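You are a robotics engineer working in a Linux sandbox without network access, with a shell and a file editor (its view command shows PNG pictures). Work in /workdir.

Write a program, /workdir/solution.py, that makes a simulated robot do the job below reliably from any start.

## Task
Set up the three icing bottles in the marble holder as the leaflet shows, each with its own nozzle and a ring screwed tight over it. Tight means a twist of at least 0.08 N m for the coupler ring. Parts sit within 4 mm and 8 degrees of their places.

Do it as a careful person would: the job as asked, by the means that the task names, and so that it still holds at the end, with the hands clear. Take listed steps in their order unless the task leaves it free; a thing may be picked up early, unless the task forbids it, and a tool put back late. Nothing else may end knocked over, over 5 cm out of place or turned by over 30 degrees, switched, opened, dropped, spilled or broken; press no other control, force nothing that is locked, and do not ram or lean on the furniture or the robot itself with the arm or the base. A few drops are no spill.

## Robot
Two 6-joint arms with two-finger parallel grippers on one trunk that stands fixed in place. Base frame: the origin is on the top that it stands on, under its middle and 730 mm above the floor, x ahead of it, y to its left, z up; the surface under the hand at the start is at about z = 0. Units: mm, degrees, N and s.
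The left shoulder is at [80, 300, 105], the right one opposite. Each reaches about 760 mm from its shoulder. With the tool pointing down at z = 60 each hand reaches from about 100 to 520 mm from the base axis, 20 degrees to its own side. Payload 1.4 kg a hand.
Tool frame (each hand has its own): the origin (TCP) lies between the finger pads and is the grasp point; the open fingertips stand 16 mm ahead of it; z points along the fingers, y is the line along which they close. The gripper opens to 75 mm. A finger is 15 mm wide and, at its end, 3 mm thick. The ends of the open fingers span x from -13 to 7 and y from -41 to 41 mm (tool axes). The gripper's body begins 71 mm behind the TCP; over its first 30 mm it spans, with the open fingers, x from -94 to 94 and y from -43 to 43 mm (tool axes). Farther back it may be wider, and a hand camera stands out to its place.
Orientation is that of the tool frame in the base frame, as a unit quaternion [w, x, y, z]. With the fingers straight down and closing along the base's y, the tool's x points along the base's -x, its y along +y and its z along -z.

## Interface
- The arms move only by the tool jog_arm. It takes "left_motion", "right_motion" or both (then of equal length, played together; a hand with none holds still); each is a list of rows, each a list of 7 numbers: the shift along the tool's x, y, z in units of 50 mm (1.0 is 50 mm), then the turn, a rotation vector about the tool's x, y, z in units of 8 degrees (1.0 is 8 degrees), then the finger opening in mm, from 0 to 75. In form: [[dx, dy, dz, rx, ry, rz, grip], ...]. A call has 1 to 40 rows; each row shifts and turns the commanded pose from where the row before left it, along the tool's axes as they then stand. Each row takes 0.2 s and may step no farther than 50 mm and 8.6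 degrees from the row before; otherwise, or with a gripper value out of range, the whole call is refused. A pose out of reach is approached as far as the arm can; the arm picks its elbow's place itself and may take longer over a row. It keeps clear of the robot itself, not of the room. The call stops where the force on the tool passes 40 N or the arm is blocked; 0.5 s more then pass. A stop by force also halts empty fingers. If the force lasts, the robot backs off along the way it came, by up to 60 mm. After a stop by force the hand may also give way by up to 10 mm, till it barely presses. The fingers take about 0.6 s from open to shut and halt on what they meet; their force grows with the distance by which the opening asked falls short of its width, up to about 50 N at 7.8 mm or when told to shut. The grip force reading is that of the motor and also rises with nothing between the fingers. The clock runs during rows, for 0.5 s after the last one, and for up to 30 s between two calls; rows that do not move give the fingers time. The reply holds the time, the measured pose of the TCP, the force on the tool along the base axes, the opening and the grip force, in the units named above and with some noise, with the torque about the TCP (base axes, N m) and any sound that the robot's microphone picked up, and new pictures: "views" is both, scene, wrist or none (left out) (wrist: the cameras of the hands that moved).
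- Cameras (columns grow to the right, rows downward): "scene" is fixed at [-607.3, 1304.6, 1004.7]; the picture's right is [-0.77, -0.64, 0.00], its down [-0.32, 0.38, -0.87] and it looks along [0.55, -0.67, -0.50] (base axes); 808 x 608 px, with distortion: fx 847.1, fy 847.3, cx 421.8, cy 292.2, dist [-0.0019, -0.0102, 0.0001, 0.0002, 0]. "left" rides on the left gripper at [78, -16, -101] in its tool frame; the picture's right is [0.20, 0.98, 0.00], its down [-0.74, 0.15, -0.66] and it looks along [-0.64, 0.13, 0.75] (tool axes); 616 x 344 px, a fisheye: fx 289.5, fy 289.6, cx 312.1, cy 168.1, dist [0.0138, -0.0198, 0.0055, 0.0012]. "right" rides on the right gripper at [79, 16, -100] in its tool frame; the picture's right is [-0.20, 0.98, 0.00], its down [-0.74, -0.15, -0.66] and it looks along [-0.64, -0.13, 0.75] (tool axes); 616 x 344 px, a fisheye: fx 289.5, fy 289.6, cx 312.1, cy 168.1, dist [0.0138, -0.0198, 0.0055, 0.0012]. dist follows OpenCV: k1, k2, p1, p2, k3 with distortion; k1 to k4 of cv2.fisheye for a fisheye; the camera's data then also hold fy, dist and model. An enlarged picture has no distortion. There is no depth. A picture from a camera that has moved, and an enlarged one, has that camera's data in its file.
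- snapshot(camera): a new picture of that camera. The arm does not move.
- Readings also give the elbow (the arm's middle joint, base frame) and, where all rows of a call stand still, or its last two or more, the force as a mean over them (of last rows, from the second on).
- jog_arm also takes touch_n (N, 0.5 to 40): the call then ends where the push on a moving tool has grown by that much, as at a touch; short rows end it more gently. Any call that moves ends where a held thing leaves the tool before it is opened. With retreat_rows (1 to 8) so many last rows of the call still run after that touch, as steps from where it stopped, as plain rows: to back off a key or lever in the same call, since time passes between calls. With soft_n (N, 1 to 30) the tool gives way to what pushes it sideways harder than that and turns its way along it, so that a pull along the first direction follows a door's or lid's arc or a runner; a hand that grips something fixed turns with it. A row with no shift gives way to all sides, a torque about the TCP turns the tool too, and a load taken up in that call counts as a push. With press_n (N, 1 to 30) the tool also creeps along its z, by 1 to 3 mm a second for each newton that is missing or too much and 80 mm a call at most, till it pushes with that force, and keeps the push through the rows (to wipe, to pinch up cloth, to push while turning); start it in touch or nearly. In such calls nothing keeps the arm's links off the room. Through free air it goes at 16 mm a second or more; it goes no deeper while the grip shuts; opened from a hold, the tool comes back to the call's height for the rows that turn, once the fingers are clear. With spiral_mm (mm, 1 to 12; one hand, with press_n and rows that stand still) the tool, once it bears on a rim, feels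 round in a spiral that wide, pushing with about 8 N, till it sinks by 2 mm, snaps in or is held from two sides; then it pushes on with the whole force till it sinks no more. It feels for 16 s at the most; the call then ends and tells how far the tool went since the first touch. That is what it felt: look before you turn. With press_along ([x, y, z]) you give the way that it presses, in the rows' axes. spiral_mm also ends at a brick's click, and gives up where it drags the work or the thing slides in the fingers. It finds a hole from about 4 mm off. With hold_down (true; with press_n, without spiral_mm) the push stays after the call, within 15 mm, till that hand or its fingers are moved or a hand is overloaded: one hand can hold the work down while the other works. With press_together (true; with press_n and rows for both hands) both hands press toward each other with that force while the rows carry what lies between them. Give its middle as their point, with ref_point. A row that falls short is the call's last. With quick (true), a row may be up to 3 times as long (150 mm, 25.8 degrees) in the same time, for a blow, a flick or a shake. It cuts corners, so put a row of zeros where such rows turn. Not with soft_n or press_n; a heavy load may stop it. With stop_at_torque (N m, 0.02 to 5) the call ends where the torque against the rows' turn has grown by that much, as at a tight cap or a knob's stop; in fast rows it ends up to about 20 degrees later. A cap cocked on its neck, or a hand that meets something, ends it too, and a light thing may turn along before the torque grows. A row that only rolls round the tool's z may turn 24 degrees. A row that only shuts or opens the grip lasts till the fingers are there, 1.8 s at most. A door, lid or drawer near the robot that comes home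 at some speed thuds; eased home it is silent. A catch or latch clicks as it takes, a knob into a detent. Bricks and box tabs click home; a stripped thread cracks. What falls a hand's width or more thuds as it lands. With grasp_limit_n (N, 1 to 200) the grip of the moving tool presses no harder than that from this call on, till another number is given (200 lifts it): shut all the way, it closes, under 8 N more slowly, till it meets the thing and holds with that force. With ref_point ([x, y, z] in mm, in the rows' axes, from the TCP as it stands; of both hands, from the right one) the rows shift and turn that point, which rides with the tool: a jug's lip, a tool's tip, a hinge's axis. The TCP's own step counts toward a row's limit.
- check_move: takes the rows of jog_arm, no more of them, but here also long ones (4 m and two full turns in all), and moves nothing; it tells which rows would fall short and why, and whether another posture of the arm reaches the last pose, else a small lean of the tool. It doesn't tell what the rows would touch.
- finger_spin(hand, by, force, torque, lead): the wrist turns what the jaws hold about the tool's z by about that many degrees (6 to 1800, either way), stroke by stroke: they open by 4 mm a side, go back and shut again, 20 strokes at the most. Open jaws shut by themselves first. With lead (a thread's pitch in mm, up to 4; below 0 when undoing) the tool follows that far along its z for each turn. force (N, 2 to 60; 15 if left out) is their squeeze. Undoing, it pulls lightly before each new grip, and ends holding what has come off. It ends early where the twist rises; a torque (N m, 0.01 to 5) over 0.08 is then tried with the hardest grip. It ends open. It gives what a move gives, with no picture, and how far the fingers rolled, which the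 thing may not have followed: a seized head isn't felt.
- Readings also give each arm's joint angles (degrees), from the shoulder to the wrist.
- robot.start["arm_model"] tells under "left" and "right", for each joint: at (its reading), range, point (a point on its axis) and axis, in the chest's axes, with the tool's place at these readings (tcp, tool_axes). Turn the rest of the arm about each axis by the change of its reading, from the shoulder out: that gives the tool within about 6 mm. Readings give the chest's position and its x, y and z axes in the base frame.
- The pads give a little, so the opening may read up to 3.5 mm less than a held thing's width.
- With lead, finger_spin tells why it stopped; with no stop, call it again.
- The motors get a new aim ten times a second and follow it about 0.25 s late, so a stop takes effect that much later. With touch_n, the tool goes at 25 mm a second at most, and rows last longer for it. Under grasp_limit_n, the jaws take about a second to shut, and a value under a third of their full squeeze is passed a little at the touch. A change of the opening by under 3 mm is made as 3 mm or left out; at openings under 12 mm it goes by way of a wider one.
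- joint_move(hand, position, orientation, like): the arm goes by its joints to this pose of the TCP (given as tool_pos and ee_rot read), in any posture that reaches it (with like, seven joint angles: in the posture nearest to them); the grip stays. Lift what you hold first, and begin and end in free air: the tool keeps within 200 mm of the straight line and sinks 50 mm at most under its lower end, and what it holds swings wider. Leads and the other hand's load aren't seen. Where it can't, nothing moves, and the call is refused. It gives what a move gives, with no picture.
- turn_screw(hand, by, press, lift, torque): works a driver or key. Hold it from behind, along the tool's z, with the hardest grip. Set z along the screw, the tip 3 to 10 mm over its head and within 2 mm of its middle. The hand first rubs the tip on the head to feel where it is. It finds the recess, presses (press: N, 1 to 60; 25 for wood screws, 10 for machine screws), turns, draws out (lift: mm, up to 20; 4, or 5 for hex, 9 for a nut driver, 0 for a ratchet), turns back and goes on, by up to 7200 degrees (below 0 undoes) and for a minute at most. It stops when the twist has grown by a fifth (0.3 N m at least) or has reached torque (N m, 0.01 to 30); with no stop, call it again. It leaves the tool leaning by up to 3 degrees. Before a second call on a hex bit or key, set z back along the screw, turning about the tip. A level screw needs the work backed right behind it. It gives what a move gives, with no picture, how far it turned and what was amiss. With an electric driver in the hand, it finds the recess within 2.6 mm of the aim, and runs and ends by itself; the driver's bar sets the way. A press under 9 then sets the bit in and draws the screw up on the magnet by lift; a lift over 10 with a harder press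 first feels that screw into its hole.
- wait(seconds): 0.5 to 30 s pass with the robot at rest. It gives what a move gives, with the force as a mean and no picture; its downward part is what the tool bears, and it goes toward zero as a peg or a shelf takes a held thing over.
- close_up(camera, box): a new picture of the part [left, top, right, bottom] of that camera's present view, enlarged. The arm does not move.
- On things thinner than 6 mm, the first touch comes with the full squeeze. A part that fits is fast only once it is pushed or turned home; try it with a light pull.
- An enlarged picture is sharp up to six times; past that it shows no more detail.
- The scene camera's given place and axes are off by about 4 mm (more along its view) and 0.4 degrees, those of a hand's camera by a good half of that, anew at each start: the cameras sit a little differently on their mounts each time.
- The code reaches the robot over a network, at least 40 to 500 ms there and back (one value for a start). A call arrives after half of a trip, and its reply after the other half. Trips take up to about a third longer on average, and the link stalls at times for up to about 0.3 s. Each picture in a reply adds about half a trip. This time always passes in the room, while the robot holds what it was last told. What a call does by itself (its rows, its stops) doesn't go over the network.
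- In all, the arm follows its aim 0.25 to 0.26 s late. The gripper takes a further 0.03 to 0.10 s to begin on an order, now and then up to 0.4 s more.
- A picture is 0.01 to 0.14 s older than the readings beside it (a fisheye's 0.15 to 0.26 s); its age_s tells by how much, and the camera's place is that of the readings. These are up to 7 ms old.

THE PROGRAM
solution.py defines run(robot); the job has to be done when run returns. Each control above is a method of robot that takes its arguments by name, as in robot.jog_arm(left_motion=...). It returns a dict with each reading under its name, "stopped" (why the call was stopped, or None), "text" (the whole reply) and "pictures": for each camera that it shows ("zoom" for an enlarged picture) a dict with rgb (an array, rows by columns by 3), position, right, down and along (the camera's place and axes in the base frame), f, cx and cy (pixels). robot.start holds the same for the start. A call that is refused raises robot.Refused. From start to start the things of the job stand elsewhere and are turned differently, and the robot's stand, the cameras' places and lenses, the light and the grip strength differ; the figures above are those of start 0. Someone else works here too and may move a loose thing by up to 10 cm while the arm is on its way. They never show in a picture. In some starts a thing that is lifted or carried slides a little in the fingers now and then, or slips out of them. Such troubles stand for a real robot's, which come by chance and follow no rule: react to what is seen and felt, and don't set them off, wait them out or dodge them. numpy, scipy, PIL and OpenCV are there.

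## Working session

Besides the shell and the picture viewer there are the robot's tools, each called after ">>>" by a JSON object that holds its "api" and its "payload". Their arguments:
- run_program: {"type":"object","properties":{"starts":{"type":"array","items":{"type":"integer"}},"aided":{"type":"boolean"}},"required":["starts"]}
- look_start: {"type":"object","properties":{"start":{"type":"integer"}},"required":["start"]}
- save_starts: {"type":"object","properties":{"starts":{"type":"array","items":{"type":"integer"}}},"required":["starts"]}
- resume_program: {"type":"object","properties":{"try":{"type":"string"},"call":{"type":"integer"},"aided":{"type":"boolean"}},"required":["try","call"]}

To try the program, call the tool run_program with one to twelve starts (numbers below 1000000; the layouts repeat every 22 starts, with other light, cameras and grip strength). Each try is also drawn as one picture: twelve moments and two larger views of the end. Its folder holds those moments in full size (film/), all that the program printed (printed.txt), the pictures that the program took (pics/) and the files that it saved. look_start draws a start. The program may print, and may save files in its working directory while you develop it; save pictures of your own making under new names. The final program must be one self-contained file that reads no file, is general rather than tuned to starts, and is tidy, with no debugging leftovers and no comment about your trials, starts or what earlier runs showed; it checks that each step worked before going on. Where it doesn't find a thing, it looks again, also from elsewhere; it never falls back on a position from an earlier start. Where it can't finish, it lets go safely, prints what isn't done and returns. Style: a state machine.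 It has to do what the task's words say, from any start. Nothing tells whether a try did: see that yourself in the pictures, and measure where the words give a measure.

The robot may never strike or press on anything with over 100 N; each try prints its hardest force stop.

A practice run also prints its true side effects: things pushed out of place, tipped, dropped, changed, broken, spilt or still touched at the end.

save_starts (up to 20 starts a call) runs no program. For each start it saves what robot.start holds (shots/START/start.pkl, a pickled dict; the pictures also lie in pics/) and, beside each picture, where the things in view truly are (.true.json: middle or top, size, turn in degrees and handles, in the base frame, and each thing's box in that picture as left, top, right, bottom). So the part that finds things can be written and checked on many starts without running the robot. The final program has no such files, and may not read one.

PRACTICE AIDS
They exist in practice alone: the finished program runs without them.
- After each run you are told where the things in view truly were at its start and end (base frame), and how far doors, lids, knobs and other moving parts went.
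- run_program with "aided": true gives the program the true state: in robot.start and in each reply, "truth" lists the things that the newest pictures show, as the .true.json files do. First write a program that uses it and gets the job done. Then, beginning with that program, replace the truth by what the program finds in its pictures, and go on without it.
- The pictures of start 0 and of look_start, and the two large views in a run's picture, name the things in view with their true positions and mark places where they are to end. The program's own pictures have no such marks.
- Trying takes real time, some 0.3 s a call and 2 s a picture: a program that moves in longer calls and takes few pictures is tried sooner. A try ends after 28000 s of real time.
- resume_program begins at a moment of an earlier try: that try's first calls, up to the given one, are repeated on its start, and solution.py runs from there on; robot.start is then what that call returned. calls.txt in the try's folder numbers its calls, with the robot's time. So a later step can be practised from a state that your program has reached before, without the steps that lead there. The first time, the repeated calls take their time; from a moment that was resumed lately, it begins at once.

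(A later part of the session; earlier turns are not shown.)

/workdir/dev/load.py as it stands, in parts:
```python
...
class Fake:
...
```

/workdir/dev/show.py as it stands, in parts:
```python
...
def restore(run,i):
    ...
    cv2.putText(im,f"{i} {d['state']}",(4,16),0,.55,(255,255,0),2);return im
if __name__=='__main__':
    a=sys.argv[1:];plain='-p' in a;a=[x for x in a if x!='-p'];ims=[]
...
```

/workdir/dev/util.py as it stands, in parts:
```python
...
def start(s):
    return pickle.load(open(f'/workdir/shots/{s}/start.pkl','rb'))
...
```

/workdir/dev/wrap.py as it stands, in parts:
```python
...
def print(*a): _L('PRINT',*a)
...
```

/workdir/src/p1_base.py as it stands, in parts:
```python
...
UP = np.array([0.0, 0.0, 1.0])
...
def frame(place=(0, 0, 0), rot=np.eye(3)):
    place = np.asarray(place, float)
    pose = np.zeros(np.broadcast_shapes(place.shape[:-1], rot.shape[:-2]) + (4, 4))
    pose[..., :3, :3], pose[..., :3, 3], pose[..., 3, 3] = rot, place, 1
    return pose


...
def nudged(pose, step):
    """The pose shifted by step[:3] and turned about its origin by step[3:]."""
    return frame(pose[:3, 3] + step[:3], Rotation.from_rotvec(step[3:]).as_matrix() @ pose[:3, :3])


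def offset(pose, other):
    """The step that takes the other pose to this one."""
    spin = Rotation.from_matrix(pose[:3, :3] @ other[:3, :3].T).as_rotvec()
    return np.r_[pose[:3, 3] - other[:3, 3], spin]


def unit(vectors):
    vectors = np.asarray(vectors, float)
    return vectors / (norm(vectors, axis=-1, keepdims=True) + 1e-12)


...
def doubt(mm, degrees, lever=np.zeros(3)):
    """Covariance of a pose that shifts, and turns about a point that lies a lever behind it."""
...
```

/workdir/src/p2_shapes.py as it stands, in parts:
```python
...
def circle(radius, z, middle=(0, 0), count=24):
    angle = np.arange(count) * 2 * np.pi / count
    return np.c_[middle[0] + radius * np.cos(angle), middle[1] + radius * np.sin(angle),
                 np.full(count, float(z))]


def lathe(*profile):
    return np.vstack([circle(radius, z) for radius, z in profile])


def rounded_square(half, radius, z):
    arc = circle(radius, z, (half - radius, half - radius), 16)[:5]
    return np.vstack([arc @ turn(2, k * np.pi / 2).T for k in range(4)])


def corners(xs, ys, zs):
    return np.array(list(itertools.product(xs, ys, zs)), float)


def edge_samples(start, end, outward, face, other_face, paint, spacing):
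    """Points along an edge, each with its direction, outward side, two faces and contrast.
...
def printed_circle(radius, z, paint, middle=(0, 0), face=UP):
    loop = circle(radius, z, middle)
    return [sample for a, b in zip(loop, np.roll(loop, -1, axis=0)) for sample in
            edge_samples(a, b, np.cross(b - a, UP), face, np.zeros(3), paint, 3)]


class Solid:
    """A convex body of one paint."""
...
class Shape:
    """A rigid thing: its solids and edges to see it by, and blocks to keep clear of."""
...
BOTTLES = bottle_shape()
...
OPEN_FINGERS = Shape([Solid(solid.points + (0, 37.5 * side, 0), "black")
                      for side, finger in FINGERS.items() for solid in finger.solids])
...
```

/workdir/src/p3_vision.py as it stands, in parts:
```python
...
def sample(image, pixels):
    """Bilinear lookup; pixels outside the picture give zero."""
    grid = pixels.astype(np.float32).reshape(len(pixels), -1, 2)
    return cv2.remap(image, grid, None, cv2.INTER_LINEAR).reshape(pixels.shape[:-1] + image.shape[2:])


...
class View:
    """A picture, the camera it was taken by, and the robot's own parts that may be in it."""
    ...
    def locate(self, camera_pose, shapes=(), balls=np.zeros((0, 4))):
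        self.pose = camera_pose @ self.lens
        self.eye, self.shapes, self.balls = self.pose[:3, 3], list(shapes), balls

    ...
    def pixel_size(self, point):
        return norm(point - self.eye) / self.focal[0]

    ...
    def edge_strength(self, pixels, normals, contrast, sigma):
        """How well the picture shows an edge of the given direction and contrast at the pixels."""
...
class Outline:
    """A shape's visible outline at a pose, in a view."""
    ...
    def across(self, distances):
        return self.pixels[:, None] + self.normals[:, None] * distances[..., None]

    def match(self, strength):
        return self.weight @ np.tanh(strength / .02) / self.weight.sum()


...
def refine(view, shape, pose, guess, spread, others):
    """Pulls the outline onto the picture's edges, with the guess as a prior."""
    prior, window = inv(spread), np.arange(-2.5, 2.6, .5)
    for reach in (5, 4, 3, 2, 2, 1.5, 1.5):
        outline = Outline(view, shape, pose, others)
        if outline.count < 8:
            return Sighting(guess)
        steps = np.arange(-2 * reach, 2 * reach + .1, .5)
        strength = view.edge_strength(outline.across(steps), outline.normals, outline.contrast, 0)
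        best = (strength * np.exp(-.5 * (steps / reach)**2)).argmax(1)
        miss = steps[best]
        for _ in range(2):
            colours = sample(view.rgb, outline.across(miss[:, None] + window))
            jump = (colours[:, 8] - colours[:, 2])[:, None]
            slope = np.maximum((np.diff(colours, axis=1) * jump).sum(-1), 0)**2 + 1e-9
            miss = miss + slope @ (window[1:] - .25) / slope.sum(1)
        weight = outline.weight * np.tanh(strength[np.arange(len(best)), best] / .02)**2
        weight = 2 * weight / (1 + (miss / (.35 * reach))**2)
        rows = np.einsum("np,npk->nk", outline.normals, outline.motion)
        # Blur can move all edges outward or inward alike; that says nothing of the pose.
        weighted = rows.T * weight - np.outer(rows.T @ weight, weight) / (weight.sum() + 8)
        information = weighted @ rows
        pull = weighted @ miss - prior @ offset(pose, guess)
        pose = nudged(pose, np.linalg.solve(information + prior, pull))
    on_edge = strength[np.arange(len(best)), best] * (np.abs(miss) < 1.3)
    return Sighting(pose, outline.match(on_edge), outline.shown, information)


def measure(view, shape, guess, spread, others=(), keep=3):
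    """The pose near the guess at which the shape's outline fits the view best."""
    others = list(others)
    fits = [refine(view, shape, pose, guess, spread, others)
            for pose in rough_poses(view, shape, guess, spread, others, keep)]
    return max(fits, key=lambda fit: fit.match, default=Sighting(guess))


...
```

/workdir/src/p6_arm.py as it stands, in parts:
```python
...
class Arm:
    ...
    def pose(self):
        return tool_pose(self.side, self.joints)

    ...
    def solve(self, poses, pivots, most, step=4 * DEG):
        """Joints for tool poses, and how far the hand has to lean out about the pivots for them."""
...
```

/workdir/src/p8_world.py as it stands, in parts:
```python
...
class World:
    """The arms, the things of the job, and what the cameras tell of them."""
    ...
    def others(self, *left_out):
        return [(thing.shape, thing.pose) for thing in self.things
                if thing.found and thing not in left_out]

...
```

View /workdir/out/a.png

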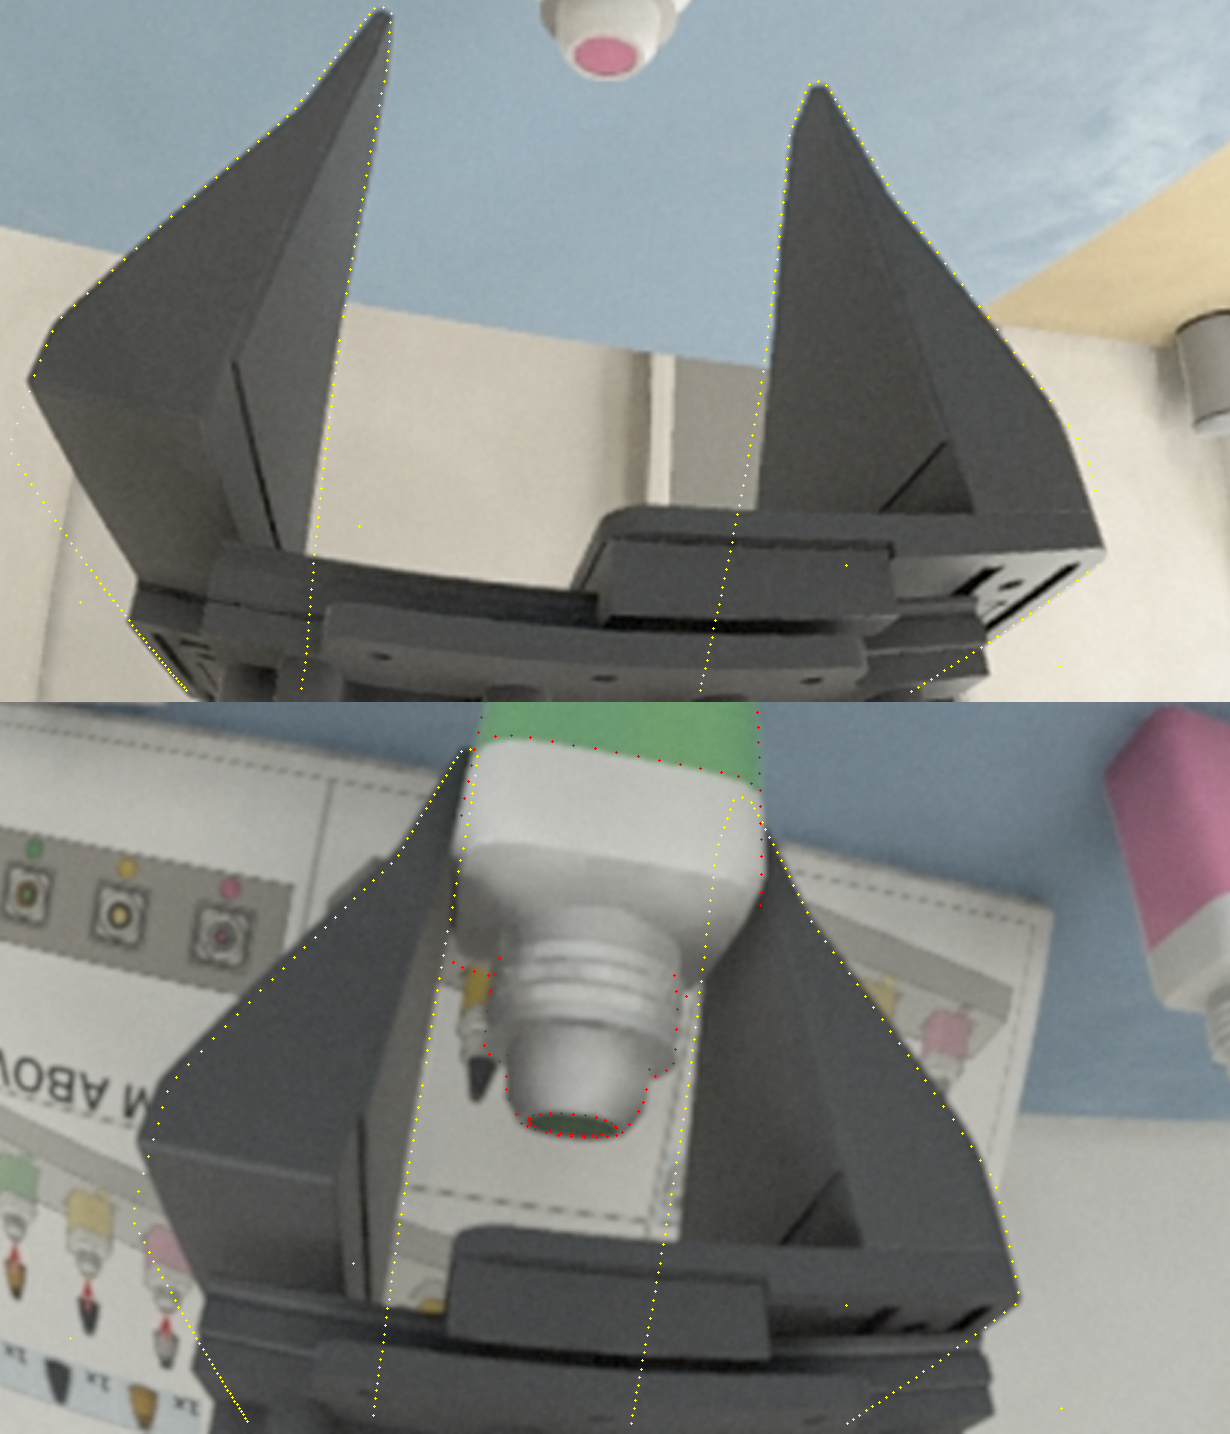

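```bash
cd /workdir/dev; cat > fitshape.py <<'EOF'
from show import *
def edges_at(view,o,reach):
    steps=np.arange(-2*reach,2*reach+.1,.5);window=np.arange(-2.5,2.6,.5)
    st=view.edge_strength(o.across(steps),o.normals,o.contrast,0);best=(st*np.exp(-.5*(steps/reach)**2)).argmax(1);miss=steps[best]
    for _ in range(2):
        c=sample(view.rgb,o.across(miss[:,None]+window));j=(c[:,8]-c[:,2])[:,None];sl=np.maximum((np.diff(c,axis=1)*j).sum(-1),0)**2+1e-9;miss=miss+sl@(window[1:]-.25)/sl.sum(1)
    s=st[np.arange(len(best)),best]
    return miss,o.weight*np.tanh(s/.02)**2/(1+(miss/(.4*reach))**2),o.match(s*(abs(miss)<1.3))
def fit(build,p0,sig,data,reaches=(5,4,3,3,2,2,1.5,1.5)):
    p=np.array(p0,float);n=len(p)
    for reach in reaches:
        sh=build(p);alt=[build(p+.15*e) for e in np.eye(n)];A=np.diag(np.ones(n)/np.square(sig));b=-A@(p-p0);M=[];R=[]
        for d in data:
            v=d['v'];o=Outline(v,sh,d['pose'],d['others'],999)
            if o.count<20: continue
            miss,w,m=edges_at(v,o,reach);M.append(m);R.append(np.sqrt(w@miss**2/w.sum()));J=[]
            for s2 in alt:
                o2=Outline(v,s2,d['pose'],d['others'],999);dist,k=cKDTree(np.c_[o2.pixels,o2.normals*25]).query(np.c_[o.pixels,o.normals*25])
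                g=((o2.pixels[k]-o.pixels)*o2.normals[k]).sum(1)/.15;J.append(np.where((dist<6)&(abs(g)<1.6/v.pixel_size(d['pose'][:3,3])*1.8),g,0))
            J=np.array(J).T;K=np.c_[np.einsum('np,npk->nk',o.normals,o.motion),np.ones(o.count)]
            P=np.zeros((7,7));P[:6,:6]=inv(d['spread']);P[6,6]=30
            Hk=inv(K.T*w@K+P);gk=K.T*w@miss-P@np.r_[offset(d['pose'],d['guess']),0];C=J.T*w@K
            A+=J.T*w@J-C@Hk@C.T;b+=J.T*w@miss-C@Hk@gk;d['st']=(Hk,gk,C)
        dp=np.linalg.solve(A,b).clip(-1.5,1.5);p+=dp
        for d in data:
            if 'st' in d: Hk,gk,C=d.pop('st');d['pose']=nudged(d['pose'],(Hk@(gk-C.T@dp))[:6])
    print(len(M),'match %.2f rms %.2f'%(np.mean(M),np.mean(R)),p.round(1).tolist());return p
def collect(runs,test,maxd,most=90):
    out=[]
    for f in sorted(sum((glob.glob(f'/workdir/runs/{r}*/views/*.pkl') for r in runs),[]),key=hash):
        w,v,d=restore(f.split('/')[3],int(f[-7:-4]))
        if d['cam']=='scene': continue
        for t in w.things:
            if t.found and test(t) and norm(t.pose[:3,3]-v.eye)<maxd:
                sp=doubt(3,3) if t.carrier else doubt(4,.7)
                s=measure(v,t.shape,t.pose,sp,w.others(t))
                if s.match>.68 and s.shown>.65: out.append(dict(v=v,pose=s.pose,guess=t.pose,spread=sp,others=w.others(t)))
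        if len(out)>=most: break
    return out
def fingers(p):
    P=[(p[0],p[2],p[4]),(p[0],p[3],p[4]),(p[1],p[2],p[4]),(p[1],p[3],p[4])]
    W=[(7,p[6],p[5]),(7,p[7],p[5]),(p[8],p[6],p[5]),(p[8],p[7],p[5])]
    R=[(7,4,p[11]),(7,p[12],p[11]),(7,p[10],p[9]),(-94,p[13],-55),(-94,p[13],-70),(-94,20,-70),(-94,20,-55)]
    return Shape([Solid((np.array(q)+(0,37.5,0))*(1,s,1),'black') for s in(1,-1) for q in(P+W,W+R)])
def bottle(p,paint):
    band=rounded_square(21,p[0],p[1]);fl=[]
    for a,b in zip(band-.3*UP,np.roll(band,-1,axis=0)-.3*UP): fl+=edge_samples(a,b,UP,unit(np.cross(b-a,UP)),np.zeros(3),'silver',3)
    return Shape([Solid(np.vstack([rounded_square(p[2],p[0],0),rounded_square(21,p[0],2),band]),paint),Solid(np.vstack([band,rounded_square(21,p[0],p[3]),circle(12.5,p[4])]),'white'),
      Solid(lathe((p[5],p[4]),(p[6],93),(p[6],p[7])),'white'),Solid(lathe((p[8],p[7]),(p[9],108),(p[10],112)),'white')],[(0,fl),(3,printed_circle(p[11],p[12],paint))],3)
def nozzle(p,paint): return Shape([Solid(lathe((p[0],1.2),(p[1],12),(p[2],27),(p[3],42)),paint),Solid(lathe((p[4],0),(p[4],1.2)),paint)])
def ring(p): return Shape([Solid(lathe((p[0],0),(p[1],16),(p[2],18)),'white')],[(0,printed_circle(p[3],18,'black'))])
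if __name__=='__main__':
  if sys.argv[1]=='f':
    D=[];palm=Shape([Solid(corners((-94,8),(-70,70),(-95,-61)),'black')],spacing=50)
    for s in range(40):
        w=World(Fake(start(s)))
        for a in w.arms:
            v=View(a.camera,w.pictures[a.name]);v.locate(a.camera.value);sp=doubt(2,.25,-a.camera.value[:3,3]);o=[(palm,frame())]
            D.append(dict(v=v,pose=measure(v,OPEN_FINGERS,frame(),sp,o).pose,guess=frame(),spread=sp,others=o))
    fit(fingers,[5,-6,0,2.5,16,-16,1,7,-38,-53,23,-61,23,4],[2,2,.5,1,.5,5,1,2,5,4,2,2,2,3],D)
    E=np.array([offset(inv(d['pose'])@d['v'].pose,d['v'].pose)*[1,1,1,57,57,57] for d in D]);print(E[::2].mean(0),E[1::2].mean(0),E.std(0))
  else:
    for c in BOTTLES: fit(lambda p:bottle(p,c),[6,66,19.5,79,88,12.5,13.3,102,10,9.5,7.2,6,112.2],2,collect(['012'],lambda t:t.name==c+' bottle' and not t.pocket,270,40))
    for c in ('black','silver','gold'): fit(lambda p:nozzle(p,c),[12.1,12,9.3,5.8,13.3],1,collect(['012'],lambda t:t.name==c+' nozzle',260,30))
    fit(ring,[18.5,18.5,16.5,12.5],1,collect(['012'],lambda t:t.name=='ring',260,30))
EOF
export OMP_NUM_THREADS=1 OPENBLAS_NUM_THREADS=1; python fitshape.py f > ../out/a.txt 2>&1 & python fitshape.py b; wait; cat ../out/a.txt
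```

```text
24 match 0.89 rms 0.41 [8.3, 68.2, 19.2, 81.0, 88.5, 12.6, 13.5, 102.3, 9.4, 9.5, 8.1, 6.2, 112.5]
23 match 0.92 rms 0.37 [7.6, 67.5, 20.6, 81.2, 87.9, 12.5, 13.5, 102.1, 9.8, 9.4, 8.2, 6.1, 112.4]
25 match 0.85 rms 0.44 [8.0, 66.0, 20.8, 81.0, 91.9, 13.3, 13.5, 102.4, 8.0, 9.7, 7.9, 6.1, 112.5]
16 match 0.99 rms 0.23 [13.1, 11.8, 9.0, 5.7, 13.4]
11 match 0.87 rms 0.42 [12.0, 11.8, 8.9, 5.4, 13.4]
4 match 0.93 rms 0.26 [12.0, 11.9, 9.1, 5.8, 13.3]
16 match 0.97 rms 0.21 [18.8, 18.8, 17.0, 12.5]
80 match 0.94 rms 0.27 [6.7, -5.6, 0.3, 3.0, 15.9, -11.7, 0.6, 7.7, -27.8, -53.9, 25.3, -62.0, 25.2, 9.1]
[ 0.67  0.41  0.22 -0.01  0.01  0.03] [ 0.34 -0.07  0.66 -0.12  0.03 -0.04] [2.05 1.24 2.15 0.12 0.07 0.09]
```

```bash
cd /workdir && wc -l src/*.py dev/*.py && cat src/p1_base.py src/p2_shapes.py
```

```text
    90 src/p1_base.py
   211 src/p2_shapes.py
   277 src/p3_vision.py
    99 src/p4_kinematics.py
    72 src/p5_belief.py
   133 src/p6_arm.py
   246 src/p7_planning.py
   197 src/p8_world.py
   260 src/p9_job.py
    19 dev/c1.py
    33 dev/c2.py
    45 dev/c3.py
    18 dev/c4.py
    19 dev/c5.py
    10 dev/c6.py
    35 dev/e1.py
    39 dev/e2.py
    30 dev/e3.py
    24 dev/e4.py
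    23 dev/e5.py
    65 dev/fitshape.py
    21 dev/k0.py
    52 dev/kin.py
    39 dev/load.py
    25 dev/show.py
    18 dev/t1.py
    33 dev/t2.py
    12 dev/t3.py
    64 dev/util.py
    80 dev/vis0.py
    68 dev/wrap.py
    46 dev/xarm.py
  2403 total
"""Sets up three icing bottles in the marble holder, each with its nozzle and a tight ring.

The job is a state machine (class Job).  It rests on four layers:
  shapes    the parts and the gripper as convex solids, for seeing and for keeping clear
  vision    finds things by colour and measures them by fitting their outlines
  planning  inverse kinematics, clearance, paths, grasps and screwing strokes
  arms      motion with friction compensation, calibrated against the holder
Lengths are in mm and angles in radians, unless a name says degrees.  A pose is a 4 x 4
matrix in the base frame; a part's origin is the middle of its underside.
"""
import itertools
from dataclasses import dataclass

import cv2
import numpy as np
from numpy.linalg import inv, norm
from scipy.spatial import ConvexHull, cKDTree
from scipy.spatial.transform import Rotation

# What the leaflet shows: each bottle stands by the dot of its colour and has its own nozzle.
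NOZZLE_FOR = {"pink": "silver", "yellow": "black", "green": "gold"}
POCKET_X = {"pink": -90.0, "yellow": 0.0, "green": 90.0}
POCKET_Y, POCKET_FLOOR, HOLDER_TOP = 4.0, 10.0, 38.0
SEAT_HEIGHT = {"nozzle": 102.0, "ring": 96.5}       # over the bottle's underside
RING_HOME = 90.0                                    # the same, for a ring that is screwed down

DEG = np.pi / 180
UP = np.array([0.0, 0.0, 1.0])


# ------------------------------------------------------------------------------ geometry

def turn(axis, angle):
    """Rotation matrices about the x, y or z axis (0, 1, 2)."""
    angle = np.asarray(angle, float)
    i, j = (axis + 1) % 3, (axis + 2) % 3
    rot = np.zeros(angle.shape + (3, 3))
    rot[..., axis, axis] = 1
    rot[..., i, i] = rot[..., j, j] = np.cos(angle)
    rot[..., j, i], rot[..., i, j] = np.sin(angle), -np.sin(angle)
    return rot


def frame(place=(0, 0, 0), rot=np.eye(3)):
    place = np.asarray(place, float)
    pose = np.zeros(np.broadcast_shapes(place.shape[:-1], rot.shape[:-2]) + (4, 4))
    pose[..., :3, :3], pose[..., :3, 3], pose[..., 3, 3] = rot, place, 1
    return pose


def turned(axis, angle):
    return frame(rot=turn(axis, angle))


def apply(pose, points):
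    return np.asarray(points, float) @ pose[:3, :3].T + pose[:3, 3]


def nudged(pose, step):
    """The pose shifted by step[:3] and turned about its origin by step[3:]."""
    return frame(pose[:3, 3] + step[:3], Rotation.from_rotvec(step[3:]).as_matrix() @ pose[:3, :3])


def offset(pose, other):
    """The step that takes the other pose to this one."""
    spin = Rotation.from_matrix(pose[:3, :3] @ other[:3, :3].T).as_rotvec()
    return np.r_[pose[:3, 3] - other[:3, 3], spin]


def unit(vectors):
    vectors = np.asarray(vectors, float)
    return vectors / (norm(vectors, axis=-1, keepdims=True) + 1e-12)


def heading(pose):
    return np.arctan2(pose[1, 0] - pose[0, 1], pose[0, 0] + pose[1, 1])


def lean(pose):
    return np.arccos(np.clip(pose[2, 2], -1, 1))


def doubt(mm, degrees, lever=np.zeros(3)):
    """Covariance of a pose that shifts, and turns about a point that lies a lever behind it."""
    root = np.eye(6)
    root[:3, 3:] = np.cross(np.eye(3), lever).T
    root = root * np.r_[np.ones(3) * mm, np.ones(3) * degrees * DEG]
    return root @ root.T


# -------------------------------------------------------------------------------- shapes

# How each paint stands out from its surroundings, as a direction in log RGB.
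CONTRAST = {name: unit(way) for name, way in {
    "pink": (1, -.7, -.3), "yellow": (.6, .3, -1), "green": (-.4, 1, -.7), "gold": (.4, .1, -1),
    "black": (-1, -1, -1), "white": (1, .6, .3), "marble": (1, .1, -.7), "silver": (0, 0, 0),
    "paper": (1, .6, .3),
}.items()}


def circle(radius, z, middle=(0, 0), count=24):
    angle = np.arange(count) * 2 * np.pi / count
    return np.c_[middle[0] + radius * np.cos(angle), middle[1] + radius * np.sin(angle),
                 np.full(count, float(z))]


def lathe(*profile):
    return np.vstack([circle(radius, z) for radius, z in profile])


def rounded_square(half, radius, z):
    arc = circle(radius, z, (half - radius, half - radius), 16)[:5]
    return np.vstack([arc @ turn(2, k * np.pi / 2).T for k in range(4)])


def corners(xs, ys, zs):
    return np.array(list(itertools.product(xs, ys, zs)), float)


def edge_samples(start, end, outward, face, other_face, paint, spacing):
    """Points along an edge, each with its direction, outward side, two faces and contrast.

    The edge shows where just one of its faces is turned to the eye; a printed line has a
    zero vector for its second face."""
    count = max(1, round(norm(end - start) / spacing))
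    return [(start + (end - start) * (k + .5) / count, unit(end - start), outward, face,
             other_face, CONTRAST[paint]) for k in range(count)]


def printed_circle(radius, z, paint, middle=(0, 0), face=UP):
    loop = circle(radius, z, middle)
    return [sample for a, b in zip(loop, np.roll(loop, -1, axis=0)) for sample in
            edge_samples(a, b, np.cross(b - a, UP), face, np.zeros(3), paint, 3)]


class Solid:
    """A convex body of one paint."""

    def __init__(self, points, paint):
        self.hull, self.paint = ConvexHull(points), paint
        self.points = self.hull.points[self.hull.vertices]
        self.planes = np.unique(self.hull.equations.round(5), axis=0)

    def edges(self, spacing):
        normals, samples = self.hull.equations[:, :3], []
        for face, (simplex, others) in enumerate(zip(self.hull.simplices, self.hull.neighbors)):
            for k, other in enumerate(others):
                a, b = normals[face], normals[other]
                if other > face and a @ b < .99999:
                    start, end = self.hull.points[np.delete(simplex, k)]
                    samples += edge_samples(start, end, a + b, a, b, self.paint, spacing)
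        return samples

    def hides(self, eye, points, margin):
        """Which points lie in or behind the solid, grown by the margin, as seen from the eye."""
        at_eye = self.planes[:, :3] @ eye + self.planes[:, 3] - margin
        rate = (points - eye) @ self.planes[:, :3].T + 1e-9
        crossing = -at_eye / rate
        enters = np.where(rate < 0, crossing, 0).max(axis=1, initial=0)
        leaves = np.where(rate > 0, crossing, 1).min(axis=1, initial=1)
        return enters < leaves


@dataclass
class Block:
    """A box with rounded upright edges, for clearance; its pose is its middle."""
    pose: np.ndarray
    half: np.ndarray
    rounding: float = 0.0

    @staticmethod
    def upright(half_x, half_y, low, high, rounding=0.0, at=(0, 0)):
        return Block(frame((*at, (low + high) / 2)),
                     np.array([half_x, half_y, (high - low) / 2]), rounding)

    @staticmethod
    def post(radius, low, high, at=(0, 0)):
        return Block.upright(radius, radius, low, high, radius, at)

    def moved(self, pose):
        return Block(pose @ self.pose, self.half, self.rounding)

    def distance(self, points):
        beyond = np.abs((points - self.pose[:3, 3]) @ self.pose[:3, :3]) - self.half
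        flat = beyond[..., :2] + self.rounding
        side = norm(np.maximum(flat, 0), axis=-1) + np.minimum(flat.max(-1), 0) - self.rounding
        outside = np.hypot(np.maximum(side, 0), np.maximum(beyond[..., 2], 0))
        return outside + np.minimum(np.maximum(side, beyond[..., 2]), 0)


class Shape:
    """A rigid thing: its solids and edges to see it by, and blocks to keep clear of."""

    def __init__(self, solids, lines=(), spacing=2.0, blocks=(), spots=()):
        self.solids, self.blocks, self.spots = solids, blocks, spots
        groups = [solid.edges(spacing) for solid in solids]
        for owner, samples in lines:
            groups[owner] += samples
        self.edges = np.array([sample for group in groups for sample in group])
        self.owner = np.repeat(np.arange(len(groups)), [len(group) for group in groups])
        self.points = np.vstack([solid.points for solid in solids])
        self.middle = (self.points.min(0) + self.points.max(0)) / 2
        self.radius = norm(self.points - self.middle, axis=1).max()

    def outline(self, eye):
        """The edge samples that show from the eye, which is given in the shape's frame."""
        sight = unit(eye - self.edges[:, 0])
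        facing = np.einsum("nfk,nk->nf", self.edges[:, 3:5], sight) > 0
        shown = np.flatnonzero(facing[:, 0] != facing[:, 1])
        for index, solid in enumerate(self.solids):
            hidden = solid.hides(eye, self.edges[shown, 0], 0.2) & (self.owner[shown] != index)
            shown = shown[~hidden]
        return self.edges[shown]

    def hides(self, pose, eye, points, margin):
        hidden = np.zeros(len(points), bool)
        aside = norm(np.cross(apply(pose, self.middle) - eye, unit(points - eye)), axis=1)
        near = aside < self.radius + margin
        if near.any():
            back = inv(pose)
            for solid in self.solids:
                hidden[near] |= solid.hides(apply(back, eye), apply(back, points[near]), margin)
        return hidden


def bottle_shape():
    band = rounded_square(21, 6, 66)
    fill_line = []
    for a, b in zip(band - .5 * UP, np.roll(band, -1, axis=0) - .5 * UP):
        fill_line += edge_samples(a, b, UP, unit(np.cross(b - a, UP)), np.zeros(3), "silver", 3)
    return {paint: Shape(
        [Solid(np.vstack([rounded_square(19.5, 5, 0), rounded_square(21, 6, 2), band]), paint),
         Solid(np.vstack([band, rounded_square(21, 6, 83), circle(12.5, 88)]), "white"),
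         Solid(lathe((12.5, 88), (13.3, 93), (13.3, 102)), "white"),
         Solid(lathe((10, 102), (9.5, 108), (7.2, 112)), "white")],
        [(0, fill_line), (3, printed_circle(6, 112, paint))], 3,
        [Block.upright(21, 21, 0, 86, 6), Block.post(13.5, 86, 102), Block.post(10, 102, 112)])
        for paint in NOZZLE_FOR}


def nozzle_shape(paint):
    return Shape([Solid(lathe((12.1, 1.2), (12.1, 12), (5.8, 42)), paint),
                  Solid(lathe((13.3, 0), (13.3, 1.2)), paint)],
                 blocks=[Block.post(13, 0, 16), Block.post(11, 16, 29), Block.post(8, 29, 42)])


def ring_shape():
    return Shape([Solid(lathe((18.5, 0), (18.5, 16), (16.5, 18)), "white")],
                 [(0, printed_circle(12.5, 18, "black")),
                  (0, printed_circle(14.5, 0, "black", face=-UP))],
                 blocks=[Block.post(18.5, 0, 18)])


def holder_shape():
    lines, spots = [], []
    for paint, x in POCKET_X.items():
        spots.append((paint, np.array([x, -34, HOLDER_TOP])))
        lines += printed_circle(8.05, HOLDER_TOP, paint, (x, -34))
        for k in range(4):
            side = frame((x, POCKET_Y, HOLDER_TOP), turn(2, k * np.pi / 2))
            out, chamfer = side[:3, 0], unit(UP - side[:3, 0])
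            rim = apply(side, corners([24.75], [-17, 17], [0]))
            throat = apply(side, corners([21.75], [-17, 17], [-3]))
            lines += edge_samples(*rim, out, UP, chamfer, "black", 5)
            lines += edge_samples(*throat, out, chamfer, np.zeros(3), "black", 5)
    return Shape([Solid(corners((-140, 140), (-46, 46), (0, HOLDER_TOP)), "marble")],
                 [(0, lines)], 5, [Block.upright(140, 46, 0, HOLDER_TOP)], spots)


def leaflet_shape():
    """The board on its stand; the printed bottles are its spots.  All behind it is kept out of."""
    board = frame((0, -96.5, 2), turn(0, 58 * DEG))
    spots = [(paint, apply(board, (x, y, 0))) for paint, x, y in (
        ("pink", -40, 201), ("yellow", -2, 195), ("green", 33, 189),
        ("pink", -39, 72), ("yellow", -4, 65), ("green", 33, 60))]
    return Shape([Solid(apply(board, corners((-210, 210), (0, 303), (-2, 0))), "paper"),
                  Solid(corners((-210, 210), (-94, 96.5), (0, 2)), "marble")], (), 10,
                 [Block(board @ frame((0, 150, -60)), np.array([214, 158, 64])),
                  Block.upright(900, 100, 0, 900, at=(0, 230))], spots)


def finger_shape(side):
    """One finger in the tool frame, with its pad at y = 0."""
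    tip = [(5, 0, 16), (5, 2.5, 16), (-6, 0, 16), (-6, 2.5, 16)]
    waist = [(7, 1, -16), (7, 7, -16), (-38, 1, -16), (-38, 7, -16)]
    root = [(7, 4, -70), (7, 22, -70), (7, 23, -55), (-94, 4, -70), (-94, 22, -70),
            (-94, 4, -55), (-94, 23, -55)]
    return Shape([Solid(np.array(points) * (1, side, 1), "black")
                  for points in (tip + waist, waist + root)])


BOTTLES = bottle_shape()
NOZZLES = {paint: nozzle_shape(paint) for paint in NOZZLE_FOR.values()}
RING, HOLDER, LEAFLET = ring_shape(), holder_shape(), leaflet_shape()
FINGERS = {side: finger_shape(side) for side in (1, -1)}
OPEN_FINGERS = Shape([Solid(solid.points + (0, 37.5 * side, 0), "black")
                      for side, finger in FINGERS.items() for solid in finger.solids])
PALM = Shape([Solid(np.vstack([corners((-94, 7), (-45, 45), (-95, -70)),
                               corners((-94, -50), (-45, 45), [-47])]), "black")], spacing=50)
```

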